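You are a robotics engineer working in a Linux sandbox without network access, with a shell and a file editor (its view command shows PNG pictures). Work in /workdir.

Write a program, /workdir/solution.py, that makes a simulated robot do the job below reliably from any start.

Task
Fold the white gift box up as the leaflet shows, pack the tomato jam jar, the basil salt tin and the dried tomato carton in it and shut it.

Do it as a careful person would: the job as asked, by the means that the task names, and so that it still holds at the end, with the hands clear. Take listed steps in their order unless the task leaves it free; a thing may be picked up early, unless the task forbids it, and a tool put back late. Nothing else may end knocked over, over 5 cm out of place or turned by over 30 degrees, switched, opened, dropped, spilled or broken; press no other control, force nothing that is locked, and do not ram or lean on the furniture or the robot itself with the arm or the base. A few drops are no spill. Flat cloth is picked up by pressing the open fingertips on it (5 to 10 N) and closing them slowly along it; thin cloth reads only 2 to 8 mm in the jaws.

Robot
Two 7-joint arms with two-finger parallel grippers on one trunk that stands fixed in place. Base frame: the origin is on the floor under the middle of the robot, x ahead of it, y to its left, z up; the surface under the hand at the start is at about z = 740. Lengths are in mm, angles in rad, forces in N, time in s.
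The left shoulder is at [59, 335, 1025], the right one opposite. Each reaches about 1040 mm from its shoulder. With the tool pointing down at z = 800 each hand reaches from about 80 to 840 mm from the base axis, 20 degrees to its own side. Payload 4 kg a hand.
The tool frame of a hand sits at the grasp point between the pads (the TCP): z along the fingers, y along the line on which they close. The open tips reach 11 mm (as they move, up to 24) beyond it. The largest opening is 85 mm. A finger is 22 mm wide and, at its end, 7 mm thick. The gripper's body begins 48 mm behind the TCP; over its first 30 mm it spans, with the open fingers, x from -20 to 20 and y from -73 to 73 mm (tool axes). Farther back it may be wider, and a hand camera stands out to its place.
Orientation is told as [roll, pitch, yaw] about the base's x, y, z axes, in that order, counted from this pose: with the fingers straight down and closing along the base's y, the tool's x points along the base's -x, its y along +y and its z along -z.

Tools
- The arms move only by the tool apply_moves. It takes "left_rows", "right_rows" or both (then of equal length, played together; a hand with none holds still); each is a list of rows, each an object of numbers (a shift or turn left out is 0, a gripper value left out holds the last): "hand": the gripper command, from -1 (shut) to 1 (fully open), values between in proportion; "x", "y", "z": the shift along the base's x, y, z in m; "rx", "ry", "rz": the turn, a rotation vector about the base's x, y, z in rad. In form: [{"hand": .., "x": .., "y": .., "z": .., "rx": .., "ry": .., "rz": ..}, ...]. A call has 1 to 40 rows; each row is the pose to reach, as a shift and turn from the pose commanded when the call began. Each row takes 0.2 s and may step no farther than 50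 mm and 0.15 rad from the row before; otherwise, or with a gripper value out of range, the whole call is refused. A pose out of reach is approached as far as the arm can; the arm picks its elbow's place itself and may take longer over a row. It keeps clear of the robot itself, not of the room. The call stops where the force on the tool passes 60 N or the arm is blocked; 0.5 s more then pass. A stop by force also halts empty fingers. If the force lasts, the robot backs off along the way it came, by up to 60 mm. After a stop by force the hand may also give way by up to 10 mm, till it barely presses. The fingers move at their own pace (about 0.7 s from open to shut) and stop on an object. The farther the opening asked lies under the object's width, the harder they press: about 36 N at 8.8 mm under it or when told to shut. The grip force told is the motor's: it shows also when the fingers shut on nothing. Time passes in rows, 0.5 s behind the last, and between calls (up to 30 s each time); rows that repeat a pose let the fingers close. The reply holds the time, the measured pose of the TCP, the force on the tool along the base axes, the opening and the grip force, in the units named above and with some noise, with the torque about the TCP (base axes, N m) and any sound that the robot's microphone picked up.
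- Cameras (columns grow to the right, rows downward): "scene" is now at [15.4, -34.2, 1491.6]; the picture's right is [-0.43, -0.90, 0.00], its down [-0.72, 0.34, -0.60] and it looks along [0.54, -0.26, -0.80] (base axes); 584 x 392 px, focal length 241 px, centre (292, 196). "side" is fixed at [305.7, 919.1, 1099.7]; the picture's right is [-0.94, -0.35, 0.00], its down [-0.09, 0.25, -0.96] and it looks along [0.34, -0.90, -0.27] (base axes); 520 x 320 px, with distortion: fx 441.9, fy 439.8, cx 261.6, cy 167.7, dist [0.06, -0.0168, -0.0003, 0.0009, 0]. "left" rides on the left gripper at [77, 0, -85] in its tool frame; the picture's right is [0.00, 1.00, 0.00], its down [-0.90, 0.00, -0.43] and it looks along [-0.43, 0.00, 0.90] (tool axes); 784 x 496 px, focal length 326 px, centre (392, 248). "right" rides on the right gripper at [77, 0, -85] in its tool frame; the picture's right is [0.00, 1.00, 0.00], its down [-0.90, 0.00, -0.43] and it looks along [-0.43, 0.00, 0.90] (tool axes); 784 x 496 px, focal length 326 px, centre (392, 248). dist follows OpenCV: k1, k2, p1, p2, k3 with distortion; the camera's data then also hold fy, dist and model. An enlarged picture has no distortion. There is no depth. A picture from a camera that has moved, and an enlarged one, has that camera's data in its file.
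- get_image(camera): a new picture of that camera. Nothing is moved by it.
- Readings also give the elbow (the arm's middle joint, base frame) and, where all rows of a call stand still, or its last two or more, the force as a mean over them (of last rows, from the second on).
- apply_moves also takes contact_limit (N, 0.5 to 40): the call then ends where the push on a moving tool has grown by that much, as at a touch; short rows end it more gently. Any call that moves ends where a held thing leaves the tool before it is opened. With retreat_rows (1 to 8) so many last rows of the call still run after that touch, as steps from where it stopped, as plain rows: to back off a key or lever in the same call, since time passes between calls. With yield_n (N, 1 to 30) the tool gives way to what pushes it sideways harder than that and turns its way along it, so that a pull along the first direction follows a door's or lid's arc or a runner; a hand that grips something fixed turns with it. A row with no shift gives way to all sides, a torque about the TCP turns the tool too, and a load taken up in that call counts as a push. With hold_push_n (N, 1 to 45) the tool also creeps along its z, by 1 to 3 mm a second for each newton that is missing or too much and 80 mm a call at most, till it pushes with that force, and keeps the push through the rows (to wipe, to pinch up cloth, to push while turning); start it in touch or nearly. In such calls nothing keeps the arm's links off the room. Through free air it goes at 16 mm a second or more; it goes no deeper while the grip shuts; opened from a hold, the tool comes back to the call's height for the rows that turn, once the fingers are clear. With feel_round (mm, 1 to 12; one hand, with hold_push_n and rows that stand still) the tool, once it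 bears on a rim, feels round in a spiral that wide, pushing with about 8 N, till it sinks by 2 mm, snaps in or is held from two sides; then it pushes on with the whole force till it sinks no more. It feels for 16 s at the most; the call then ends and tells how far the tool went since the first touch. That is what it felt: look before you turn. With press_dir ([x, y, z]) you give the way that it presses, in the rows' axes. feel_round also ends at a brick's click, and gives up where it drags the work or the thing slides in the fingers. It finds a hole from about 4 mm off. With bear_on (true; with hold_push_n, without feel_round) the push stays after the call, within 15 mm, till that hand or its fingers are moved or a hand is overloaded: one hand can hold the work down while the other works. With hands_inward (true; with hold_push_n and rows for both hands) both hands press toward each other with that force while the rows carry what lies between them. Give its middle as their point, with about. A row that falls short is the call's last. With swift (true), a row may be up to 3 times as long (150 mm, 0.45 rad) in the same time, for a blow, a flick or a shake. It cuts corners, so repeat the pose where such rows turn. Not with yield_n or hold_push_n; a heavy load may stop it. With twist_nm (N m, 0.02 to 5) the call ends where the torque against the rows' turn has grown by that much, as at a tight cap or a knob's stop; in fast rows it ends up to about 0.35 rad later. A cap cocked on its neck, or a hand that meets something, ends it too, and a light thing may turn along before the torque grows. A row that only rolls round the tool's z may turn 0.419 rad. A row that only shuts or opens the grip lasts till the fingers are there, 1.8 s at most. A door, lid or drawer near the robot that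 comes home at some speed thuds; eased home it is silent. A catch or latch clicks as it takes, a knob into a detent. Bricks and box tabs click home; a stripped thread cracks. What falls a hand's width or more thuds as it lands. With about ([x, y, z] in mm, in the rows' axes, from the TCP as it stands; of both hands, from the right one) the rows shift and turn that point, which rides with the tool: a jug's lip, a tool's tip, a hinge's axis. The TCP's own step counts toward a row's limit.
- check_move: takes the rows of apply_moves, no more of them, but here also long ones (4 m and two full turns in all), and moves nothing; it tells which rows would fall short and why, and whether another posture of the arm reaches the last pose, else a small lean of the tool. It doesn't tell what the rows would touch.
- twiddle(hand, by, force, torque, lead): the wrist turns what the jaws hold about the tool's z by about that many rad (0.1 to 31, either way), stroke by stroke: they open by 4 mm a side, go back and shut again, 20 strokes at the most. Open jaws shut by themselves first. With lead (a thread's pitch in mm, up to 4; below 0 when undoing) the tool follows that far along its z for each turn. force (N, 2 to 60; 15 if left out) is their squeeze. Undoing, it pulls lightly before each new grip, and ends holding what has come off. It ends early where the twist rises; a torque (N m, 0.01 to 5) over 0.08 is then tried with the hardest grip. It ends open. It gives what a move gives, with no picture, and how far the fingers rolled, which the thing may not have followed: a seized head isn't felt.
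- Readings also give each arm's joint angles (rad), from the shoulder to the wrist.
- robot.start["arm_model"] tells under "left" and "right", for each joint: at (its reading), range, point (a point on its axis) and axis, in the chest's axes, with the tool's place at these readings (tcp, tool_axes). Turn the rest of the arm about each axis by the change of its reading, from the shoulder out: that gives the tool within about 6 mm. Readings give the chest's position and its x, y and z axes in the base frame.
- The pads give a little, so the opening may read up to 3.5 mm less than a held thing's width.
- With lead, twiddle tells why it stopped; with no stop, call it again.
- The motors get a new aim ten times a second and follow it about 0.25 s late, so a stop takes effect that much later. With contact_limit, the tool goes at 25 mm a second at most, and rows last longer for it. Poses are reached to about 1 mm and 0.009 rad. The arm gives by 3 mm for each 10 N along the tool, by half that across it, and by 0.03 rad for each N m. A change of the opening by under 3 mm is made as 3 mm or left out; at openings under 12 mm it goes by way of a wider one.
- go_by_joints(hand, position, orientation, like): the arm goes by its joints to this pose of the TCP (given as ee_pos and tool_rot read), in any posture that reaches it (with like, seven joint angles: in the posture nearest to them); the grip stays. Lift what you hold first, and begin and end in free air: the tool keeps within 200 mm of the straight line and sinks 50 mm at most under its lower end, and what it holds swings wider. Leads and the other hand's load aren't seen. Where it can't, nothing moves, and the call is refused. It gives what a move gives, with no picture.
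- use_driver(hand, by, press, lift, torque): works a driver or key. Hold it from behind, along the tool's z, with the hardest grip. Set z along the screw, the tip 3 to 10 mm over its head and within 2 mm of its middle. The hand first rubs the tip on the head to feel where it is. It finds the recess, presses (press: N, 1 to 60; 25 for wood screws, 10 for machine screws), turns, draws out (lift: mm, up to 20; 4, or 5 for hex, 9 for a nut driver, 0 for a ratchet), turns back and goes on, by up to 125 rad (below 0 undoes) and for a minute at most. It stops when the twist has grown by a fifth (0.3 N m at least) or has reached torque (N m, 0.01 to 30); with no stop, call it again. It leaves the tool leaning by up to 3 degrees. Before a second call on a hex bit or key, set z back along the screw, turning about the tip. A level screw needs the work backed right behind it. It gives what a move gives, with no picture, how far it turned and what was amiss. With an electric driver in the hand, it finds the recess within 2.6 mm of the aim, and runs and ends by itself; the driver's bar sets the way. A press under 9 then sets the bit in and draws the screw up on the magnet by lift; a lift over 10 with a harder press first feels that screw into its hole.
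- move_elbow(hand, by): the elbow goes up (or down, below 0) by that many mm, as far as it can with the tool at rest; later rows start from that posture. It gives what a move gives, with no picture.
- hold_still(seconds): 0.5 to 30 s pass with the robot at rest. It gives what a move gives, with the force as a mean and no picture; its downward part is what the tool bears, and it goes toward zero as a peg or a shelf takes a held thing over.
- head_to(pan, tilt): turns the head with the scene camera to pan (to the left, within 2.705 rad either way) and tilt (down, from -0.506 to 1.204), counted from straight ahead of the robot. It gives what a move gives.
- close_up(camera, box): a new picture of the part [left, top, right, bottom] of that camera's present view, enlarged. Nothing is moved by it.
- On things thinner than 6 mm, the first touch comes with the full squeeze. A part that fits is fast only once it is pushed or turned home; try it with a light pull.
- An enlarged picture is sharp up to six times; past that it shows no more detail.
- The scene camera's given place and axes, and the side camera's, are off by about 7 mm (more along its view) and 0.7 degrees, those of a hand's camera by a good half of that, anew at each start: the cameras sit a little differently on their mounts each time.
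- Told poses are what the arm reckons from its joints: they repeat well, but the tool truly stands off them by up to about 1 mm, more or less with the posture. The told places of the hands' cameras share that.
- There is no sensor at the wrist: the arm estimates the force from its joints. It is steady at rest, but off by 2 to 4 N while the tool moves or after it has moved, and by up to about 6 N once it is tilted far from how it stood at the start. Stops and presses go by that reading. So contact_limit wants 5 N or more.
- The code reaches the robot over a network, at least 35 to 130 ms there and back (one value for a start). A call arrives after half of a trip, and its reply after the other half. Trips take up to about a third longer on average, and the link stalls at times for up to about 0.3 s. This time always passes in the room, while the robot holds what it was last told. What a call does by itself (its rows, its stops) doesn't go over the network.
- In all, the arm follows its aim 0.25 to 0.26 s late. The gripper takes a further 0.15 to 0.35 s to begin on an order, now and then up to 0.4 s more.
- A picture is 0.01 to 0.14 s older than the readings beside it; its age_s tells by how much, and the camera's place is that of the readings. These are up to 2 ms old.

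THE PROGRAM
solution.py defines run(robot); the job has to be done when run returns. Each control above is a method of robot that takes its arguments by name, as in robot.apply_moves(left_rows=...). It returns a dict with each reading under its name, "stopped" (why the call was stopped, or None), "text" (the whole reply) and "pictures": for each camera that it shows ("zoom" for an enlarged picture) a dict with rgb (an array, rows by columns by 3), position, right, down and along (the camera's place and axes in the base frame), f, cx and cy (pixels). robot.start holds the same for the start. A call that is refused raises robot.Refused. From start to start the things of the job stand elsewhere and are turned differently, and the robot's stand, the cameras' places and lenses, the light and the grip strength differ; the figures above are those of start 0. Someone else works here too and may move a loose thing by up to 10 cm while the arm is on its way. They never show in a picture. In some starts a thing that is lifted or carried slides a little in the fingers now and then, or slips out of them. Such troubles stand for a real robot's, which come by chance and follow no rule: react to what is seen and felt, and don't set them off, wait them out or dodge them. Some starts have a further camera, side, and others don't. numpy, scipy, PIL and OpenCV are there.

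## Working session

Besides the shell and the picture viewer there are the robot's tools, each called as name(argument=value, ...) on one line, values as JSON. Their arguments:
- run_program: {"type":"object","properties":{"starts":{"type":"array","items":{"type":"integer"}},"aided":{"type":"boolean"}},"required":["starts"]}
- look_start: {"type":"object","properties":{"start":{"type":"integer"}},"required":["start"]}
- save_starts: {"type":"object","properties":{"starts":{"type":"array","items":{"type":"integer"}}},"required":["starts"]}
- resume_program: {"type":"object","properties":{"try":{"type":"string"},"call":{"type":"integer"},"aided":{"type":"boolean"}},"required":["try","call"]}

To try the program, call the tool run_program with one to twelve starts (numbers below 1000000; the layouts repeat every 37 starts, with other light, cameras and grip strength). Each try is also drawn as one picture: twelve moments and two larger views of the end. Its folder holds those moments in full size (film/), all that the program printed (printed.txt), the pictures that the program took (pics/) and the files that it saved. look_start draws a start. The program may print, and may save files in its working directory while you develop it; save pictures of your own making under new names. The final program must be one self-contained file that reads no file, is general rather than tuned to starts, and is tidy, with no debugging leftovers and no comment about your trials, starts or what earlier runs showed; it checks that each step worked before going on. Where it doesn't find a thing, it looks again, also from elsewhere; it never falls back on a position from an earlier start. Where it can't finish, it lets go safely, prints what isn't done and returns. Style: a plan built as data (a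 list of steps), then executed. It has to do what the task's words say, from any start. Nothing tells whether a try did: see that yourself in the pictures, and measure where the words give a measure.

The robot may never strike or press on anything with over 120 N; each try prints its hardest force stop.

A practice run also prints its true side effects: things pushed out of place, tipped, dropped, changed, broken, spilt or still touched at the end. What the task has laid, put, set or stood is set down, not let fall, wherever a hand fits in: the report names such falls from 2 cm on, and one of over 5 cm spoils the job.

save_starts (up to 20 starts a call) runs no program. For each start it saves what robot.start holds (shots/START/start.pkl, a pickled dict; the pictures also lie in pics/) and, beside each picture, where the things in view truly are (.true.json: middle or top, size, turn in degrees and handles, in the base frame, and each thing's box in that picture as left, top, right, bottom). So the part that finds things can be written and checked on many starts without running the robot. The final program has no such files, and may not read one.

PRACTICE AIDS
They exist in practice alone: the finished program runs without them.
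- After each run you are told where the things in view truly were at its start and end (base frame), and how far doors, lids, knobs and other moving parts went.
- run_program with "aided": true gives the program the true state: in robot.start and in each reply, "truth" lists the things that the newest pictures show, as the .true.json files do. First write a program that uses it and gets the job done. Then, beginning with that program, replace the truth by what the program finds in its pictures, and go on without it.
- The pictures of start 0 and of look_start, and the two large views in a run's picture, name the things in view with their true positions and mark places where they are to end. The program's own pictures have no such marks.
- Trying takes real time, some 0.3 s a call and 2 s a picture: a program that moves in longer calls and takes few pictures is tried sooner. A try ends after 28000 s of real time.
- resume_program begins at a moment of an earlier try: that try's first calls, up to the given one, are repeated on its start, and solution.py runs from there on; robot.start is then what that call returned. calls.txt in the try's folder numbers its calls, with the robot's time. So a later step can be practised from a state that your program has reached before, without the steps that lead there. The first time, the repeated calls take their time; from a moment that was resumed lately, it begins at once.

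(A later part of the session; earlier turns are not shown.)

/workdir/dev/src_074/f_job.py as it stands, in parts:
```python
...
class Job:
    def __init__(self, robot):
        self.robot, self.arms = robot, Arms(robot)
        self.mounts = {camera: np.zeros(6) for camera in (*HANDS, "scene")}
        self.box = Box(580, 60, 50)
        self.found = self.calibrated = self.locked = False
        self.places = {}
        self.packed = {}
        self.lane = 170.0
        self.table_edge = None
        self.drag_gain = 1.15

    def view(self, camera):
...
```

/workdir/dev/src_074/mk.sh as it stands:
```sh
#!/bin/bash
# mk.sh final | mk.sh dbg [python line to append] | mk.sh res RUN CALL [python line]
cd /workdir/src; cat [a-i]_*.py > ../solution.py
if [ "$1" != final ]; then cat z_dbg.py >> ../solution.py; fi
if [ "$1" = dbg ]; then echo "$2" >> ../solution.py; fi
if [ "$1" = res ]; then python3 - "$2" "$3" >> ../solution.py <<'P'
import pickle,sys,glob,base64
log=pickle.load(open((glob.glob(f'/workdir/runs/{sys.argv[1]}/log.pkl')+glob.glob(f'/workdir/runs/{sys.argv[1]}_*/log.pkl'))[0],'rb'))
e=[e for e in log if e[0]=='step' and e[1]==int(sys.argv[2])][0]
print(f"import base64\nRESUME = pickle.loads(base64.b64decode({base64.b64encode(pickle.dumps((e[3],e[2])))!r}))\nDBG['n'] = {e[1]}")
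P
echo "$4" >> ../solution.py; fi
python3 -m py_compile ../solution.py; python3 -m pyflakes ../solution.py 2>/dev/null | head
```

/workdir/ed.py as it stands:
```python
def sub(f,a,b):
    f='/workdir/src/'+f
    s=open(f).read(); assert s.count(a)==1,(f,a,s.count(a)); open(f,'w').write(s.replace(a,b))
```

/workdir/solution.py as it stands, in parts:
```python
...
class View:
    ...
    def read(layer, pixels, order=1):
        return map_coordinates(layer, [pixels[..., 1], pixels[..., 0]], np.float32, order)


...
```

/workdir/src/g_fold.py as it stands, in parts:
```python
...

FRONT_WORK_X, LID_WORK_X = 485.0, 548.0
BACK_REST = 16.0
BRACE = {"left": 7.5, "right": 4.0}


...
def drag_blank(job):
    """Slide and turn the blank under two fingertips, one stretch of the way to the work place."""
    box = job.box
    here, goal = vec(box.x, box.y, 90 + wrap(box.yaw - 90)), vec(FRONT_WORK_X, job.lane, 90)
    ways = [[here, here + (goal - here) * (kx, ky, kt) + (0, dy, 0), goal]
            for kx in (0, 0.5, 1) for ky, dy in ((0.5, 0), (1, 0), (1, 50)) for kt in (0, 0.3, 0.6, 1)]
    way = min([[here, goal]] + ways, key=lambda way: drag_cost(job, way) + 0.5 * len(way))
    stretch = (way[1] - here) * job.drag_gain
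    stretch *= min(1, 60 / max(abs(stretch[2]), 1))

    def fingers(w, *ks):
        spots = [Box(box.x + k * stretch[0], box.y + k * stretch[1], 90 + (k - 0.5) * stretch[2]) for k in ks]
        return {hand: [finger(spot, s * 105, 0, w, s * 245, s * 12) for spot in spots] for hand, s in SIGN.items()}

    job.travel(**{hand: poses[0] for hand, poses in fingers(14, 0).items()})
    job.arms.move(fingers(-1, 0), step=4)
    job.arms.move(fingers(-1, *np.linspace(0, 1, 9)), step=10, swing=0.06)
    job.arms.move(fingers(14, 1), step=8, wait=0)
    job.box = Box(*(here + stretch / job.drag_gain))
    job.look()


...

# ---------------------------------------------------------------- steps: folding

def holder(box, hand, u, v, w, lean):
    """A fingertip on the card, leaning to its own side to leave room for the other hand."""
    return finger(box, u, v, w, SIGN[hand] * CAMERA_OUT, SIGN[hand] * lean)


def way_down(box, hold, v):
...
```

```bash
cd /workdir/src; cat b_model.py c_see.py
```

```text
# ---------------------------------------------------------------- the box

CARD = 3.0


class Panel:
    """One convex panel of the blank, as it lies flat, hinged on its parent along its first edge."""

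    def __init__(self, parent, outline):
        self.parent = parent
        self.corners = np.array([(u, v, CARD / 2) for u, v in outline], float)
        along = unit(np.roll(self.corners, -1, 0) - self.corners)
        normals = np.cross(along, [0, 0, 1])
        self.normals = normals * np.sign((self.corners[0] - self.corners.mean(0)) @ normals[0])
        self.along = along
        self.axis = np.cross([0, 0, 1], self.normals[0])
        self.creased = np.zeros(len(outline), bool)
        self.creased[0] = parent is not None
        self.planes = np.vstack([self.normals, [0, 0, 1], [0, 0, -1]])
        self.limits = np.r_[(self.normals * self.corners).sum(1), CARD, 0]


def blank():
    def strip(v0, half0, v1, half1):
        return [(-half0, v0), (half0, v0), (half1, v1), (-half1, v1)]

    panels = {
        "base": Panel(None, strip(-81.5, 86.5, 81.5, 86.5)),
        "front wall": Panel("base", strip(-81.5, 87.8, -129.7, 87.8)),
        "wall top": Panel("front wall", strip(-129.7, 83.5, -136.5, 83.5)),
        "inner wall": Panel("wall top", strip(-136.5, 83.5, -181.3, 80.5)),
        "back wall": Panel("base", strip(81.5, 86.5, 129.4, 86.5)),
        "lid": Panel("back wall", strip(129.4, 82, 282.6, 82)),
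        "flap": Panel("lid", strip(282.6, 76.5, 321.6, 65)),
    }
    for hand, s in SIGN.items():
        for name, parent, outline in (
            ("side", "base", [(86.5, -78.2), (86.5, 78.2), (134.6, 78.2), (134.6, -78.2)]),
            ("front ear", f"{hand} side", [(89.5, -78.2), (132, -78.2), (132, -117), (122, -137), (89.5, -137)]),
            ("back ear", f"{hand} side", [(89.5, 78.2), (132, 78.2), (132, 112), (122, 132), (89.5, 132)]),
            ("wing", "lid", [(82, 274.5), (82, 135), (89, 137), (97, 142), (105, 150), (121.5, 178), (121.5, 259)]),
        ):
            panels[f"{hand} {name}"] = Panel(parent, [(s * u, v) for u, v in outline])
    for panel in list(panels.values())[1:]:
        parent = panels[panel.parent]
        parent.creased[np.argmin(parent.normals @ panel.normals[0])] = True
    return panels


PANELS = blank()
CREASES = [name for name in PANELS if name != "base"]


@dataclass
class Box:
    """Where the box stands and how far each crease is folded."""
    x: float
    y: float
    yaw: float
    folds: dict = field(default_factory=lambda: dict.fromkeys(CREASES, 0.0))

    def folded(self, changes):
        return replace(self, folds={**self.folds, **changes})

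    def at(self, u, v, w):
        return vec(self.x, self.y, TABLE) + turn("z", self.yaw) @ vec(u, v, w)

    def local(self, point):
        return (point - vec(self.x, self.y, TABLE)) @ turn("z", self.yaw)

    def placings(self):
        """For each panel, the rotation and shift that take it from the flat blank into the room."""
        placed = {"base": (turn("z", self.yaw), vec(self.x, self.y, TABLE))}
        for name in CREASES:
            panel = PANELS[name]
            r, t = placed[panel.parent]
            bend = turn(panel.axis, self.folds[name])
            placed[name] = r @ bend, t + r @ (panel.corners[0] - bend @ panel.corners[0])
        return placed


def first_hits(placed, eye, points):
    """For the rays from eye through the points: the panel each meets first (-1: none), and whether on white card."""
    nearest = np.full(len(points), np.inf)
    index = np.full(len(points), -1)
    white = np.zeros(len(points), bool)
    for i, (name, panel) in enumerate(PANELS.items()):
        r, t = placed[name]
        planes = panel.planes @ r.T
        slope = (points - eye) @ planes.T
        reach = (panel.limits - planes @ (eye - t)) / np.where(slope == 0, 1e-12, slope)
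        entries = np.where(slope < 0, reach, -np.inf)
        enter = entries.max(1)
        met = (enter < np.where(slope < 0, np.inf, reach).min(1)) & (enter > 0) & (enter < nearest)
        nearest[met], index[met] = enter[met], i
        white[met] = np.r_[panel.creased, True, True][entries.argmax(1)[met]]
    return index, white


def outline_marks(placed, eye, spacing):
    """Points where white card ends as seen from eye: their panels, flat-blank places and outward directions."""
    marks = []
    for i, (name, panel) in enumerate(PANELS.items()):
        r, t = placed[name]
        seen_from = (eye - t) @ r
        face = vec(0, 0, math.copysign(CARD / 2, seen_from[2] - CARD / 2))
        for k, (a, b) in enumerate(zip(panel.corners, np.roll(panel.corners, -1, 0))):
            count = max(1, round(np.linalg.norm(b - a) / spacing))
            line = a + (b - a) * ((np.arange(count) + 0.5) / count)[:, None]
            across = unit(np.cross(line - seen_from, panel.along[k]))
            if not panel.creased[k]:
                sides = [(line + face, across * np.sign(across @ panel.normals[k])[:, None], 1.0)]
            elif k == 0 and panel.parent:
                sides = [(line + s * across * CARD / 2, s * across, 2.2) for s in (1, -1)]
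            else:
                continue
            for flat, out, depth in sides:
                marks.append((np.full(count, i), flat, flat @ r.T + t, out @ r.T, np.full(count, depth)))
    index, flat, points, out, depth = (np.concatenate(column) for column in zip(*marks))
    inner, inner_white = first_hits(placed, eye, points - out * depth[:, None])
    _, outer_white = first_hits(placed, eye, points + out * 1.6)
    parents = np.array([list(PANELS).index(panel.parent or "base") for panel in PANELS.values()])
    own = (inner == index) | ((depth > 1) & (inner == parents[index]))
    keep = own & inner_white & ~outer_white
    return index[keep], flat[keep], out[keep]


def in_room(placed, index, flat):
    turns, shifts = (np.array(column) for column in zip(*placed.values()))
    return np.einsum("nij,nj->ni", turns[index], flat) + shifts[index]


# ---------------------------------------------------------------- seeing

MOUNT_DOUBT = vec(4, 4, 4, 0.007, 0.007, 0.007)
ROUNDS = ((12, 4), (8, 2.5), (5, 1.5), (3, 0.8), (3, 0.6))
SCANS = {"front wall": (0, 100, 5), "back wall": (-4, 100, 1.5), "lid": (-12, 100, 1.5)}


class View:
    """One picture, with the camera's told place and the mount's estimated error (a shift and a turn)."""

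    def __init__(self, camera, picture, mount):
        self.camera, self.mount = camera, mount
        self.told = vec(*picture["position"])
        self.axes = vec(picture["right"], picture["down"], picture["along"])
        self.f, self.centre = picture["f"], vec(picture["cx"], picture["cy"]) - 0.5
        rgb = np.asarray(picture["rgb"], np.float32)
        self.blue = cv2.GaussianBlur(rgb[..., 2], (0, 0), 0.6)
        red, green, blue = np.moveaxis(np.log(cv2.GaussianBlur(rgb, (0, 0), 1.0) + 4), -1, 0)
        rows, columns = np.indices(red.shape)
        self.free = np.ones(red.shape, bool)
        if camera in HANDS:
            self.free = rows < 282 + np.maximum(0, 0.5 * (np.abs(columns - self.centre[0]) - 50))
        self.tint = np.dstack([green - red, blue - green])
        wooden = self.free & (blue - red < -0.4) & (blue - red > -1.0)
        self.wood = np.median(self.tint[wooden], 0) if wooden.any() else vec(-0.3, -0.35)
        bright = self.blue / np.median(self.blue[wooden]) if wooden.any() else self.blue / 60
        self.white = np.clip(((blue - red) - self.wood.sum() - 0.14) / 0.2, 0, 1) * np.clip((bright - 0.6) / 0.3, 0, 1)

    def eye(self, mount=None):
        return self.told + (self.mount if mount is None else mount)[:3] @ self.axes

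    def project(self, points, mount=None):
        mount = self.mount if mount is None else mount
        p = (points - self.eye(mount)) @ (Rotation.from_rotvec(mount[3:]).as_matrix() @ self.axes).T
        return self.centre + self.f * p[..., :2] / np.maximum(p[..., 2:], 1)

    def on_level(self, pixel, z):
        ray = np.r_[(pixel - self.centre) / self.f, 1] @ Rotation.from_rotvec(self.mount[3:]).as_matrix() @ self.axes
        return self.eye() + ray * (z - self.eye()[2]) / ray[2]

    @staticmethod
    def read(layer, pixels, order=1):
        return map_coordinates(layer, [pixels[..., 1], pixels[..., 0]], np.float32, order)


def match_edges(box, view, reach, spacing=5.0):
    """Look across the model's outline, up to reach each way, for the nearest step from white card to darker."""
    placed = box.placings()
    index, flat, out = outline_marks(placed, view.eye(), spacing)
    points = in_room(placed, index, flat)
    pixels = view.project(points)
    per_mm = view.project(points + out) - pixels
    shown = (view.read(view.free, pixels + 4 * per_mm, 0) > 0) & (view.read(view.free, pixels - 4 * per_mm, 0) > 0)
    index, flat, pixels, per_mm = index[shown], flat[shown], pixels[shown], per_mm[shown]
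    steps = np.arange(-reach - 2, reach + 2.01, 0.25)
    line = pixels[:, None] + steps[None, :, None] * per_mm[:, None]
    blue, white = view.read(view.blue, line), view.read(view.white, line)
    drop = blue[:, 4:-12] - blue[:, 12:-4]
    peak = (drop[:, 1:-1] >= drop[:, :-2]) & (drop[:, 1:-1] > drop[:, 2:])
    good = peak & (drop[:, 1:-1] > 0.14 * blue[:, 5:-13]) & (white[:, 1:-17] > 0.4) & (white[:, 15:-3] < 0.9)
    misses = np.where(good, steps[9:-9], np.inf)
    miss = np.take_along_axis(misses, np.abs(misses).argmin(1)[:, None], 1)[:, 0]
    return index, flat, pixels, per_mm, miss


def fit_box(box, views, doubts, calibrate=False, rounds=ROUNDS):
    """Fit place and folds (doubts: how unsure each is) to the pictures; with calibrate also the cameras' mounts."""
    mounts = {view.camera: view.mount for view in views} if calibrate else {}
    prior = np.r_[box.x, box.y, box.yaw, [box.folds[name] for name in doubts], np.zeros(6 * len(mounts))]
    spread = np.r_[30, 30, 15, list(doubts.values()), np.tile(MOUNT_DOUBT, len(mounts))]
    state = np.r_[prior[:3 + len(doubts)], np.ravel(list(mounts.values()))]

    def unpack(values):
        fitted = Box(*values[:3], {**box.folds, **dict(zip(doubts, values[3:]))})
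        return fitted, dict(zip(mounts, values[3 + len(doubts):].reshape(-1, 6)))

    def misfit(values, matches):
        fitted, tried = unpack(values)
        placed = fitted.placings()
        return np.concatenate([
            ((view.project(in_room(placed, index, flat), tried.get(view.camera)) - pixels) * per_mm).sum(1)
            / (per_mm ** 2).sum(1) - miss for view, (index, flat, pixels, per_mm, miss) in zip(views, matches)])

    for reach, scale in rounds:
        matches = [match_edges(unpack(state)[0], view, reach) for view in views]
        matches = [[column[np.isfinite(match[-1])] for column in match] for match in matches]
        errors = misfit(state, matches)
        slopes = np.column_stack([(misfit(state + nudge, matches) - errors) * 100 for nudge in np.diag(spread / 100)])
        offset, step = (state - prior) / spread, np.zeros(len(state))
        for _ in range(6):
            weights = 1 / (scale ** 2 + (errors + slopes @ step) ** 2) / 2
            step = -np.linalg.solve((slopes.T * weights) @ slopes + np.eye(len(state)), (slopes.T * weights) @ errors + offset)
        state = state + step * spread
        for camera, mount in unpack(state)[1].items():
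            mounts[camera][:] = mount
    return unpack(state)[0]


def agreement(box, views, names=PANELS, within=1.5):
    """How many of these panels' outline marks lie on an edge in the pictures, and how many marks show."""
    wanted = [list(PANELS).index(name) for name in names]
    misses = np.concatenate([miss[np.isin(index, wanted)]
                             for index, *_, miss in (match_edges(box, view, 3) for view in views)])
    return int((np.abs(misses) < within).sum()), len(misses)


def search_box(box, views, radius, swing):
    """The places within radius and swing of box at which white lies just inside its outline and none outside."""
    offsets = np.arange(-radius, radius + 1, 12.0)
    shifts = np.stack(np.meshgrid(offsets, offsets, [0]), -1).reshape(-1, 1, 3)
    found = []
    for yaw in box.yaw + np.arange(-swing, swing + 1, 4.0):
        turned = replace(box, yaw=yaw)
        placed = turned.placings()
        score = 0
        for view in views:
            index, flat, out = outline_marks(placed, view.eye(), 25)
            points = in_room(placed, index, flat)
            sides = [view.project(points + s * 8 * out + shifts) for s in (-1, 1)]
            shown = view.read(view.free, sides[0], 0) * view.read(view.free, sides[1], 0)
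            score = score + (shown * (view.read(view.white, sides[0], 0) - view.read(view.white, sides[1], 0))).sum(1)
        best = score.argmax()
        found.append((score[best], replace(turned, x=box.x + shifts[best, 0, 0], y=box.y + shifts[best, 0, 1])))
    return [place for _, place in sorted(found, key=lambda pair: -pair[0])[:3]]


def fit_score(box, views):
    met, shown = agreement(box, views, within=2.0)
    return met - 0.7 * (shown - met)


def scan_fold(box, views, name):
    """The box with this crease at the angle that explains the pictures best; the front wall goes with its inner wall."""
    low, high, step = SCANS.get(name, (-60 if "ear" in name else -4, 106, 4))
    tries = [{name: angle} for angle in np.arange(low, high, step)]
    if name == "front wall":
        tries = [{**front, "wall top": max(0.1 * roll, roll - 90), "inner wall": min(0.9 * roll, 90)}
                 for front in tries for roll in range(20, 181, 16)]
    return max((box.folded(changes) for changes in [{}, *tries]),
               key=lambda tried: fit_score(tried, views) - 0.03 * abs(tried.folds[name] - box.folds[name]))


def read_box(box, views, expected, fixed):
    """Fit the box to the pictures, given that the creases in expected may have gone there or anywhere else."""
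    fits, expected = [], {name: angle for name, angle in expected.items() if name not in fixed}
    for start in [box.folded(expected), box] if expected else [box]:
        doubts = {name: 8 for name in CREASES if name not in fixed and (name in expected or abs(start.folds[name]) > 5)}
        fitted = fit_box(start, views, doubts)
        doubtful = [name for name in expected if not seen_well(fitted, views, name)]
        for name in doubtful:
            fitted = scan_fold(fitted, views, name)
        fits.append(fit_box(fitted, views, doubts, rounds=ROUNDS[2:]))
        if not doubtful:
            break
    return max(fits, key=lambda fitted: fit_score(fitted, views) + 5 * (fitted is fits[0]))


def seen_well(box, views, name):
    met, shown = agreement(box, views, [name])
    return met > 0.6 * shown


def share(box, views, within=1.5):
    met, shown = agreement(box, views, within=within)
    return met / max(shown, 100)


def find_box(box, views, expected, fixed, calibrate):
    """Read the box where it was, else wherever it has gone nearby; None if no reading matches the pictures."""
    best = read_box(box, views, expected, fixed)
    if share(best, views) < 0.8:
        places = [fit_box(place, views, {}) for place in search_box(box.folded(expected), views, 140, 48)]
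        place = max(places, key=lambda fitted: fit_score(fitted, views))
        best = max(best, read_box(replace(place, folds=box.folds), views, expected, fixed), key=partial(share, views=views))
    if calibrate:
        best = fit_box(best, views, {}, calibrate)
    return best if max(share(best, [view]) for view in views) > 0.58 else None
```

```bash
cd /workdir/src; PYTHONPATH=/workdir python3 - <<'P'
from ed import sub
sub('f_job.py', '''        self.drag_gain = 1.15
''', '')
sub('g_fold.py', '''FRONT_WORK_X, LID_WORK_X = 485.0, 548.0
BACK_REST = 16.0
BRACE = {"left": 7.5, "right": 4.0}
''', '''FRONT_WORK_X, LID_WORK_X = 485.0, 548.0  # where both hands reach the front wall, and the lid
DRAG_GAIN = 1.15  # the blank lags behind the fingertips that drag it
''')
sub('g_fold.py', '''(way[1] - here) * job.drag_gain''', '''(way[1] - here) * DRAG_GAIN''')
sub('g_fold.py', '''stretch / job.drag_gain''', '''stretch / DRAG_GAIN''')
sub('g_fold.py', '''steps: folding

def holder''', '''steps: folding

BRACE = {"left": 7.5, "right": 4.0}  # how far a holding hand is shifted against the other hand's push
BACK_REST = 16.0  # a fold of the back wall at which the open box still rests on its base


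def holder''')
sub('i_plan.py', 'tries=9', 'tries=12')
P
./mk.sh final; cd ..; wc solution.py; grep -nE "open\(|pickle|truth|DBG|import " solution.py; grep -n "#" solution.py | cut -c1-140; awk 'length>135' solution.py | wc -l; python3 - <<'P'
import ast,re
s=open('/workdir/solution.py').read()
t=ast.parse(s)
names=[n.name for n in ast.walk(t) if isinstance(n,(ast.FunctionDef,ast.ClassDef))]+[x.id for n in t.body if isinstance(n,ast.Assign) for tt in n.targets for x in ast.walk(tt) if isinstance(x,ast.Name)]
print('unused:',[n for n in names if len(re.findall(r'\b'+n+r'\b',s))<2])
P
```

```text
 1365  8267 63827 solution.py
6:import math
7:from contextlib import suppress
8:from dataclasses import dataclass, field, replace
9:from functools import partial
10:from typing import Callable, NamedTuple
12:import cv2
13:import numpy as np
14:from scipy.ndimage import map_coordinates
15:from scipy.spatial.transform import Rotation
58:# ---------------------------------------------------------------- the box
190:# ---------------------------------------------------------------- seeing
369:# ---------------------------------------------------------------- the goods
457:# ---------------------------------------------------------------- the arms
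645:# ---------------------------------------------------------------- what is known of the work
718:# ---------------------------------------------------------------- steps: getting the blank into place
720:FRONT_WORK_X, LID_WORK_X = 485.0, 548.0  # where both hands reach the front wall, and the lid
721:DRAG_GAIN = 1.15  # the blank lags behind the fingertips that drag it
797:# ---------------------------------------------------------------- steps: folding
799:BRACE = {"left": 7.5, "right": 4.0}  # how far a holding hand is shifted against the other hand's push
800:BACK_REST = 16.0  # a fold of the back wall at which the open box still rests on its base
1105:# ---------------------------------------------------------------- steps: packing
1276:# ---------------------------------------------------------------- the plan
0
unused: ['run']
```

run_program(starts=[27,28,29,30,31,32,33,34,35,36])

```text
start 27: the program ran to its end; ended at 779 s after 416 calls; force stops 0; side effects: none; picture: runs/075_start27/film.png
truly, at the start (base frame, mm): white gift box middle [508.0, -12.0, 741.0], turned 110.0 degrees; tomato jam jar middle [535.0, -196.0, 759.0], turned -5.0 degrees; white gift box inside top [507.0, -13.0, 743.0], turned 110.0 degrees; basil salt tin middle [754.0, -128.0, 753.0], turned -138.0 degrees; dried tomato carton middle [862.0, -209.0, 753.0], turned 145.0 degrees; white gift box right side middle [470.0, 92.0, 741.0], turned to 0.0 degrees (shut 90.0, open 0.0); white gift box right back ear middle [371.0, 55.0, 741.0], turned to 0.0 degrees (shut 90.0, open 0.0); white gift box right front ear middle [571.0, 128.0, 741.0], turned to -0.0 degrees (shut 90.0, open 0.0); white gift box back wall middle [409.0, -49.0, 741.0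], turned to -0.0 degrees (shut 90.0, open 0.0); white gift box front wall middle [607.0, 24.0, 741.0], turned to -0.0 degrees (shut 90.0, open 0.0); white gift box left back ear middle [447.0, -152.0, 741.0], turned to 0.0 degrees (shut 90.0, open 0.0); white gift box wall top middle [633.0, 33.0, 741.0], turned to -0.0 degrees (shut 90.0, open 0.0); white gift box right lid wing middle [277.0, 10.0, 741.0], turned to 0.0 degrees (shut 90.0, open 0.0); white gift box left lid wing middle [346.0, -179.0, 741.0], turned to 0.0 degrees (shut 90.0, open 0.0); white gift box inner wall middle [658.0, 43.0, 741.0], turned to 0.0 degrees (shut 90.0, open 0.0); white gift box lid middle [314.0, -83.0, 741.0], turned to 0.0 degrees (shut 90.0, open 0.0)
truly, at the end (base frame, mm): white gift box middle [550.0, 170.0, 741.0], turned 90.0 degrees; tomato jam jar middle [566.0, 207.0, 762.0], turned 49.0 degrees; white gift box inside top [548.0, 170.0, 743.0], turned 90.0 degrees; basil salt tin middle [565.0, 136.0, 756.0], turned -85.0 degrees; dried tomato carton middle [503.0, 172.0, 756.0], turned -91.0 degrees; white gift box right lid wing middle [546.0, 251.0, 770.0], turned to 92.5 degrees (shut 90.0, open 0.0); white gift box left lid wing middle [546.0, 89.0, 770.0], turned to 92.6 degrees (shut 90.0, open 0.0); white gift box right side middle [550.0, 257.0, 766.0], turned to 89.3 degrees (shut 90.0, open 0.0); white gift box left side middle [550.0, 83.0, 766.0], turned to 89.9 degrees (shut 90.0, open 0.0); white gift box lid middle [543.0, 170.0, 788.0], turned to 93.3 degrees (shut 90.0, open 0.0); white gift box right back ear middle [471.0, 229.0, 766.0], turned to 89.6 degrees (shut 90.0, open 0.0); white gift box left back ear middle [472.0, 110.0, 766.0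], turned to 89.5 degrees (shut 90.0, open 0.0); white gift box right front ear middle [628.0, 228.0, 766.0], turned to 89.6 degrees (shut 90.0, open 0.0); white gift box left front ear middle [629.0, 113.0, 766.0], turned to 89.6 degrees (shut 90.0, open 0.0); white gift box wall top middle [629.0, 170.0, 790.0], turned to 82.8 degrees (shut 90.0, open 0.0); white gift box lid flap middle [620.0, 170.0, 768.0], turned to 86.4 degrees (shut 90.0, open 0.0)
truly, parts that move: white gift box right side turns from 90 (shut) to 0 (open) degrees: 0 at the start, 0 to 160.9 on the way, 89.3 at the end; white gift box right back ear turns from 90 (shut) to 0 (open) degrees: 0 at the start, -77.2 to 172 on the way, 89.6 at the end; white gift box right front ear turns from 90 (shut) to 0 (open) degrees: -0 at the start, -77.3 to 165.6 on the way, 89.6 at the end; white gift box back wall turns from 90 (shut) to 0 (open) degrees: -0 at the start, -0.3 to 90.5 on the way, 87.4 at the end; white gift box front wall turns from 90 (shut) to 0 (open) degrees: -0 at the start, -0 to 90.6 on the way, 89.4 at the end; white gift box left back ear turns from 90 (shut) to 0 (open) degrees: 0 at the start, -73.3 to 172 on the way, 89.5 at the end; white gift box wall top turns from 90 (shut) to 0 (open) degrees: -0 at the start, -0 to 85.2 on the way, 82.8 at the end; white gift box right lid wing turns from 90 (shut) to 0 (open) degrees: 0 at the start, 0 to 172 on the way, 92.5 at the end
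crease the flap: the fingertip isn't on the panel's edge
crease the flap: the fingertip isn't on the panel's edge
The box is folded, packed and shut.

start 28: the program ran to its end; ended at 713 s after 389 calls; force stops 0; side effects: none; picture: runs/075_start28/film.png
truly, at the start (base frame, mm): white gift box middle [504.0, 58.0, 741.0], turned 56.0 degrees; tomato jam jar middle [558.0, -185.0, 759.0], turned 34.0 degrees; white gift box inside top [502.0, 59.0, 743.0], turned 56.0 degrees; basil salt tin middle [609.0, -284.0, 753.0], turned -30.0 degrees; dried tomato carton middle [712.0, -218.0, 753.0], turned 147.0 degrees; white gift box right side middle [566.0, 149.0, 741.0], turned to 0.0 degrees (shut 90.0, open 0.0); white gift box right back ear middle [479.0, 208.0, 741.0], turned to 0.0 degrees (shut 90.0, open 0.0); white gift box back wall middle [416.0, 117.0, 741.0], turned to -0.0 degrees (shut 90.0, open 0.0); white gift box left front ear middle [531.0, -94.0, 741.0], turned to -0.0 degrees (shut 90.0, open 0.0); white gift box right front ear middle [655.0, 89.0, 741.0], turned to -0.0 degrees (shut 90.0, open 0.0); white gift box right lid wing middle [387.0, 259.0, 741.0], turned to 0.0 degrees (shut 90.0, open 0.0); white gift box front wall middle [591.0, -2.0, 741.0], turned to -0.0 degrees (shut 90.0, open 0.0); white gift box lid middle [333.0, 174.0, 741.0], turned to 0.0 degrees (shut 90.0, open 0.0); white gift box wall top middle [614.0, -17.0, 741.0], turned to -0.0 degrees (shut 90.0, open 0.0); white gift box left side middle [442.0, -34.0, 741.0], turned to 0.0 degrees (shut 90.0, open 0.0); white gift box left back ear middle [355.0, 26.0, 741.0], turned to 0.0 degrees (shut 90.0, open 0.0)
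truly, at the end (base frame, mm): white gift box middle [549.0, 170.0, 741.0], turned 90.0 degrees; tomato jam jar middle [564.0, 207.0, 762.0], turned 87.0 degrees; white gift box inside top [547.0, 170.0, 743.0], turned 90.0 degrees; basil salt tin middle [564.0, 136.0, 756.0], turned 77.0 degrees; dried tomato carton middle [501.0, 174.0, 756.0], turned -90.0 degrees; white gift box left lid wing middle [545.0, 89.0, 770.0], turned to 92.5 degrees (shut 90.0, open 0.0); white gift box right lid wing middle [544.0, 251.0, 770.0], turned to 91.9 degrees (shut 90.0, open 0.0); white gift box right side middle [548.0, 257.0, 766.0], turned to 89.4 degrees (shut 90.0, open 0.0); white gift box left side middle [549.0, 84.0, 766.0], turned to 90.2 degrees (shut 90.0, open 0.0); white gift box lid middle [542.0, 170.0, 788.0], turned to 93.5 degrees (shut 90.0, open 0.0); white gift box left back ear middle [470.0, 110.0, 765.0], turned to 89.4 degrees (shut 90.0, open 0.0); white gift box right back ear middle [470.0, 229.0, 766.0], turned to 89.5 degrees (shut 90.0, open 0.0); white gift box right front ear middle [627.0, 228.0, 766.0], turned to 89.6 degrees (shut 90.0, open 0.0); white gift box left front ear middle [627.0, 113.0, 765.0], turned to 89.6 degrees (shut 90.0, open 0.0); white gift box wall top middle [627.0, 170.0, 790.0], turned to 85.3 degrees (shut 90.0, open 0.0); white gift box lid flap middle [619.0, 170.0, 767.0], turned to 86.2 degrees (shut 90.0, open 0.0)
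truly, parts that move: white gift box right side turns from 90 (shut) to 0 (open) degrees: 0 at the start, 0 to 160.7 on the way, 89.4 at the end; white gift box right back ear turns from 90 (shut) to 0 (open) degrees: 0 at the start, -75.7 to 172 on the way, 89.5 at the end; white gift box back wall turns from 90 (shut) to 0 (open) degrees: -0 at the start, -2.4 to 90.5 on the way, 87.4 at the end; white gift box left front ear turns from 90 (shut) to 0 (open) degrees: -0 at the start, -72.2 to 166.8 on the way, 89.6 at the end; white gift box right front ear turns from 90 (shut) to 0 (open) degrees: -0 at the start, -75.7 to 165.8 on the way, 89.6 at the end; white gift box right lid wing turns from 90 (shut) to 0 (open) degrees: 0 at the start, 0 to 172 on the way, 91.9 at the end; white gift box front wall turns from 90 (shut) to 0 (open) degrees: -0 at the start, -0 to 90.7 on the way, 89.4 at the end; white gift box lid turns from 90 (shut) to 0 (open) degrees: 0 at the start, -1.2 to 93.5 on the way, 93.5 at the end
The box is folded, packed and shut.

start 29: the program ran to its end; ended at 808 s after 442 calls; force stops 0; side effects: none; picture: runs/075_start29/film.png
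truly, at the start (base frame, mm): white gift box middle [575.0, 127.0, 741.0], turned -17.0 degrees; tomato jam jar middle [470.0, -82.0, 759.0], turned 50.0 degrees; white gift box inside top [576.0, 129.0, 743.0], turned -17.0 degrees; basil salt tin middle [729.0, -218.0, 753.0], turned -119.0 degrees; dried tomato carton middle [589.0, -198.0, 753.0], turned -50.0 degrees; white gift box inner wall middle [528.0, -26.0, 741.0], turned to 0.0 degrees (shut 90.0, open 0.0); white gift box left back ear middle [501.0, 260.0, 741.0], turned to 0.0 degrees (shut 90.0, open 0.0); white gift box left side middle [470.0, 160.0, 741.0], turned to 0.0 degrees (shut 90.0, open 0.0); white gift box wall top middle [536.0, 0.0, 741.0], turned to -0.0 degrees (shut 90.0, open 0.0); white gift box back wall middle [607.0, 228.0, 741.0], turned to -0.0 degrees (shut 90.0, open 0.0); white gift box front wall middle [544.0, 26.0, 741.0], turned to -0.0 degrees (shut 90.0, open 0.0); white gift box right front ear middle [649.0, -8.0, 741.0], turned to -0.0 degrees (shut 90.0, open 0.0); white gift box left lid wing middle [541.0, 357.0, 741.0], turned to 0.0 degrees (shut 90.0, open 0.0); white gift box left front ear middle [438.0, 57.0, 741.0], turned to -0.0 degrees (shut 90.0, open 0.0); white gift box lid middle [636.0, 324.0, 741.0], turned to 0.0 degrees (shut 90.0, open 0.0); white gift box right back ear middle [712.0, 195.0, 741.0], turned to 0.0 degrees (shut 90.0, open 0.0)
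truly, at the end (base frame, mm): white gift box middle [549.0, 169.0, 741.0], turned 90.0 degrees; tomato jam jar middle [565.0, 207.0, 762.0], turned 87.0 degrees; white gift box inside top [547.0, 169.0, 743.0], turned 90.0 degrees; basil salt tin middle [564.0, 135.0, 756.0], turned -59.0 degrees; dried tomato carton middle [501.0, 170.0, 756.0], turned 90.0 degrees; white gift box right lid wing middle [545.0, 251.0, 771.0], turned to 92.5 degrees (shut 90.0, open 0.0); white gift box left lid wing middle [544.0, 88.0, 771.0], turned to 92.4 degrees (shut 90.0, open 0.0); white gift box right side middle [549.0, 256.0, 766.0], turned to 89.2 degrees (shut 90.0, open 0.0); white gift box left side middle [548.0, 83.0, 766.0], turned to 89.8 degrees (shut 90.0, open 0.0); white gift box lid middle [541.0, 169.0, 789.0], turned to 92.7 degrees (shut 90.0, open 0.0); white gift box right back ear middle [470.0, 229.0, 766.0], turned to 89.6 degrees (shut 90.0, open 0.0); white gift box left back ear middle [470.0, 110.0, 766.0], turned to 89.6 degrees (shut 90.0, open 0.0); white gift box right front ear middle [627.0, 227.0, 766.0], turned to 89.6 degrees (shut 90.0, open 0.0); white gift box wall top middle [627.0, 169.0, 790.0], turned to 81.1 degrees (shut 90.0, open 0.0); white gift box left front ear middle [627.0, 112.0, 766.0], turned to 89.6 degrees (shut 90.0, open 0.0); white gift box lid flap middle [619.0, 169.0, 770.0], turned to 87.0 degrees (shut 90.0, open 0.0)
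truly, parts that move: white gift box inner wall turns from 90 (shut) to 0 (open) degrees: 0 at the start, 0 to 115.4 on the way, 97.9 at the end; white gift box left back ear turns from 90 (shut) to 0 (open) degrees: 0 at the start, -70.8 to 172 on the way, 89.6 at the end; white gift box left side turns from 90 (shut) to 0 (open) degrees: 0 at the start, 0 to 159.7 on the way, 89.8 at the end; white gift box wall top turns from 90 (shut) to 0 (open) degrees: -0 at the start, -0 to 84.4 on the way, 81.1 at the end; white gift box back wall turns from 90 (shut) to 0 (open) degrees: -0 at the start, -0.6 to 90.5 on the way, 87.4 at the end; white gift box front wall turns from 90 (shut) to 0 (open) degrees: -0 at the start, -0 to 90.5 on the way, 89.5 at the end; white gift box right front ear turns from 90 (shut) to 0 (open) degrees: -0 at the start, -76.3 to 166.4 on the way, 89.6 at the end; white gift box left lid wing turns from 90 (shut) to 0 (open) degrees: 0 at the start, 0 to 172 on the way, 92.4 at the end
The box is folded, packed and shut.

start 30: the program ran to its end; ended at 725 s after 404 calls; force stops 0; side effects: none; picture: runs/075_start30/film.png
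truly, at the start (base frame, mm): white gift box middle [475.0, 45.0, 741.0], turned 143.0 degrees; tomato jam jar middle [564.0, -157.0, 759.0], turned -5.0 degrees; white gift box inside top [474.0, 43.0, 743.0], turned 143.0 degrees; basil salt tin middle [700.0, -221.0, 753.0], turned -139.0 degrees; dried tomato carton middle [818.0, -219.0, 753.0], turned 59.0 degrees; white gift box left lid wing middle [430.0, -183.0, 741.0], turned to 0.0 degrees (shut 90.0, open 0.0); white gift box right side middle [386.0, 111.0, 741.0], turned to 0.0 degrees (shut 90.0, open 0.0); white gift box front wall middle [538.0, 129.0, 741.0], turned to -0.0 degrees (shut 90.0, open 0.0); white gift box back wall middle [412.0, -40.0, 741.0], turned to -0.0 degrees (shut 90.0, open 0.0); white gift box right front ear middle [451.0, 197.0, 741.0], turned to -0.0 degrees (shut 90.0, open 0.0); white gift box wall top middle [555.0, 151.0, 741.0], turned to -0.0 degrees (shut 90.0, open 0.0); white gift box right back ear middle [324.0, 26.0, 741.0], turned to 0.0 degrees (shut 90.0, open 0.0); white gift box left side middle [564.0, -22.0, 741.0], turned to 0.0 degrees (shut 90.0, open 0.0); white gift box inner wall middle [571.0, 173.0, 741.0], turned to 0.0 degrees (shut 90.0, open 0.0); white gift box left back ear middle [500.0, -106.0, 741.0], turned to 0.0 degrees (shut 90.0, open 0.0); white gift box left front ear middle [628.0, 64.0, 741.0], turned to -0.0 degrees (shut 90.0, open 0.0)
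truly, at the end (base frame, mm): white gift box middle [550.0, 169.0, 741.0], turned 90.0 degrees; tomato jam jar middle [566.0, 202.0, 762.0], turned 46.0 degrees; white gift box inside top [548.0, 169.0, 743.0], turned 90.0 degrees; basil salt tin middle [567.0, 131.0, 756.0], turned -58.0 degrees; dried tomato carton middle [504.0, 168.0, 756.0], turned 90.0 degrees; white gift box right lid wing middle [545.0, 250.0, 770.0], turned to 92.8 degrees (shut 90.0, open 0.0); white gift box left lid wing middle [546.0, 88.0, 770.0], turned to 92.4 degrees (shut 90.0, open 0.0); white gift box right side middle [549.0, 256.0, 766.0], turned to 89.3 degrees (shut 90.0, open 0.0); white gift box left side middle [550.0, 82.0, 766.0], turned to 89.4 degrees (shut 90.0, open 0.0); white gift box lid middle [542.0, 169.0, 788.0], turned to 93.3 degrees (shut 90.0, open 0.0); white gift box left back ear middle [471.0, 109.0, 766.0], turned to 89.4 degrees (shut 90.0, open 0.0); white gift box right back ear middle [471.0, 229.0, 766.0], turned to 89.4 degrees (shut 90.0, open 0.0); white gift box right front ear middle [628.0, 227.0, 766.0], turned to 89.6 degrees (shut 90.0, open 0.0); white gift box left front ear middle [628.0, 112.0, 766.0], turned to 89.6 degrees (shut 90.0, open 0.0); white gift box wall top middle [628.0, 169.0, 790.0], turned to 82.0 degrees (shut 90.0, open 0.0); white gift box lid flap middle [620.0, 169.0, 768.0], turned to 86.3 degrees (shut 90.0, open 0.0)
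truly, parts that move: white gift box left lid wing turns from 90 (shut) to 0 (open) degrees: 0 at the start, 0 to 172 on the way, 92.4 at the end; white gift box right side turns from 90 (shut) to 0 (open) degrees: 0 at the start, 0 to 161 on the way, 89.3 at the end; white gift box front wall turns from 90 (shut) to 0 (open) degrees: -0 at the start, -0.1 to 90.5 on the way, 89.5 at the end; white gift box back wall turns from 90 (shut) to 0 (open) degrees: -0 at the start, -1.3 to 90.5 on the way, 87.4 at the end; white gift box right front ear turns from 90 (shut) to 0 (open) degrees: -0 at the start, -77.5 to 168.1 on the way, 89.6 at the end; white gift box wall top turns from 90 (shut) to 0 (open) degrees: -0 at the start, -0 to 85.3 on the way, 82 at the end; white gift box right back ear turns from 90 (shut) to 0 (open) degrees: 0 at the start, -77.5 to 172 on the way, 89.4 at the end; white gift box left side turns from 90 (shut) to 0 (open) degrees: 0 at the start, 0 to 160.3 on the way, 89.4 at the end
The box is folded, packed and shut.

start 31: the program ran to its end; ended at 734 s after 398 calls; force stops 0; side effects: none; picture: runs/075_start31/film.png
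truly, at the start (base frame, mm): white gift box middle [624.0, 78.0, 741.0], turned -10.0 degrees; tomato jam jar middle [673.0, -232.0, 759.0], turned -149.0 degrees; white gift box inside top [624.0, 80.0, 743.0], turned -10.0 degrees; basil salt tin middle [625.0, -142.0, 753.0], turned -178.0 degrees; dried tomato carton middle [767.0, -127.0, 753.0], turned 169.0 degrees; white gift box left back ear middle [533.0, 201.0, 741.0], turned to 0.0 degrees (shut 90.0, open 0.0); white gift box left side middle [515.0, 97.0, 741.0], turned to 0.0 degrees (shut 90.0, open 0.0); white gift box left lid wing middle [561.0, 302.0, 741.0], turned to 0.0 degrees (shut 90.0, open 0.0); white gift box back wall middle [642.0, 182.0, 741.0], turned to -0.0 degrees (shut 90.0, open 0.0); white gift box lid middle [659.0, 281.0, 741.0], turned to 0.0 degrees (shut 90.0, open 0.0); white gift box inner wall middle [596.0, -80.0, 741.0], turned to 0.0 degrees (shut 90.0, open 0.0); white gift box left front ear middle [496.0, -9.0, 741.0], turned to -0.0 degrees (shut 90.0, open 0.0); white gift box wall top middle [601.0, -53.0, 741.0], turned to -0.0 degrees (shut 90.0, open 0.0); white gift box front wall middle [605.0, -26.0, 741.0], turned to -0.0 degrees (shut 90.0, open 0.0); white gift box right back ear middle [750.0, 163.0, 741.0], turned to 0.0 degrees (shut 90.0, open 0.0); white gift box lid flap middle [675.0, 376.0, 741.0], turned to 0.0 degrees (shut 90.0, open 0.0)
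truly, at the end (base frame, mm): white gift box middle [549.0, 170.0, 741.0], turned 90.0 degrees; tomato jam jar middle [565.0, 207.0, 762.0], turned -69.0 degrees; white gift box inside top [547.0, 170.0, 743.0], turned 90.0 degrees; basil salt tin middle [565.0, 132.0, 756.0], turned -127.0 degrees; dried tomato carton middle [502.0, 170.0, 756.0], turned -90.0 degrees; white gift box right lid wing middle [544.0, 251.0, 770.0], turned to 92.1 degrees (shut 90.0, open 0.0); white gift box left lid wing middle [545.0, 89.0, 770.0], turned to 92.4 degrees (shut 90.0, open 0.0); white gift box right side middle [548.0, 257.0, 766.0], turned to 89.3 degrees (shut 90.0, open 0.0); white gift box left side middle [549.0, 83.0, 766.0], turned to 89.6 degrees (shut 90.0, open 0.0); white gift box lid middle [542.0, 170.0, 789.0], turned to 93.2 degrees (shut 90.0, open 0.0); white gift box right back ear middle [470.0, 229.0, 766.0], turned to 89.5 degrees (shut 90.0, open 0.0); white gift box left back ear middle [471.0, 110.0, 766.0], turned to 89.4 degrees (shut 90.0, open 0.0); white gift box right front ear middle [627.0, 228.0, 766.0], turned to 89.6 degrees (shut 90.0, open 0.0); white gift box left front ear middle [628.0, 113.0, 766.0], turned to 89.6 degrees (shut 90.0, open 0.0); white gift box wall top middle [627.0, 170.0, 790.0], turned to 81.4 degrees (shut 90.0, open 0.0); white gift box lid flap middle [619.0, 170.0, 768.0], turned to 86.5 degrees (shut 90.0, open 0.0)
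truly, parts that move: white gift box left back ear turns from 90 (shut) to 0 (open) degrees: 0 at the start, -73.1 to 172 on the way, 89.4 at the end; white gift box left side turns from 90 (shut) to 0 (open) degrees: 0 at the start, 0 to 160.1 on the way, 89.6 at the end; white gift box left lid wing turns from 90 (shut) to 0 (open) degrees: 0 at the start, 0 to 172 on the way, 92.4 at the end; white gift box back wall turns from 90 (shut) to 0 (open) degrees: -0 at the start, -0.1 to 90.5 on the way, 87.4 at the end; white gift box lid turns from 90 (shut) to 0 (open) degrees: 0 at the start, -1.1 to 93.2 on the way, 93.2 at the end; white gift box inner wall turns from 90 (shut) to 0 (open) degrees: 0 at the start, 0 to 114.5 on the way, 97.6 at the end; white gift box left front ear turns from 90 (shut) to 0 (open) degrees: -0 at the start, -73.1 to 167.1 on the way, 89.6 at the end; white gift box wall top turns from 90 (shut) to 0 (open) degrees: -0 at the start, -0 to 84.7 on the way, 81.4 at the end
The box is folded, packed and shut.

start 32: the program ran to its end; ended at 778 s after 426 calls; force stops 0; side effects: none; picture: runs/075_start32/film.png
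truly, at the start (base frame, mm): white gift box middle [507.0, 54.0, 741.0], turned 52.0 degrees; tomato jam jar middle [684.0, -242.0, 759.0], turned -156.0 degrees; white gift box inside top [506.0, 55.0, 743.0], turned 52.0 degrees; basil salt tin middle [605.0, -203.0, 753.0], turned -76.0 degrees; dried tomato carton middle [781.0, -243.0, 753.0], turned -2.0 degrees; white gift box right side middle [576.0, 141.0, 741.0], turned to 0.0 degrees (shut 90.0, open 0.0); white gift box right back ear middle [493.0, 206.0, 741.0], turned to 0.0 degrees (shut 90.0, open 0.0); white gift box back wall middle [424.0, 120.0, 741.0], turned to -0.0 degrees (shut 90.0, open 0.0); white gift box right front ear middle [660.0, 74.0, 741.0], turned to -0.0 degrees (shut 90.0, open 0.0); white gift box front wall middle [590.0, -12.0, 741.0], turned to -0.0 degrees (shut 90.0, open 0.0); white gift box wall top middle [611.0, -29.0, 741.0], turned to -0.0 degrees (shut 90.0, open 0.0); white gift box left side middle [438.0, -33.0, 741.0], turned to 0.0 degrees (shut 90.0, open 0.0); white gift box inner wall middle [632.0, -45.0, 741.0], turned to 0.0 degrees (shut 90.0, open 0.0); white gift box left front ear middle [522.0, -99.0, 741.0], turned to -0.0 degrees (shut 90.0, open 0.0); white gift box left back ear middle [356.0, 33.0, 741.0], turned to 0.0 degrees (shut 90.0, open 0.0); white gift box right lid wing middle [405.0, 263.0, 741.0], turned to 0.0 degrees (shut 90.0, open 0.0)
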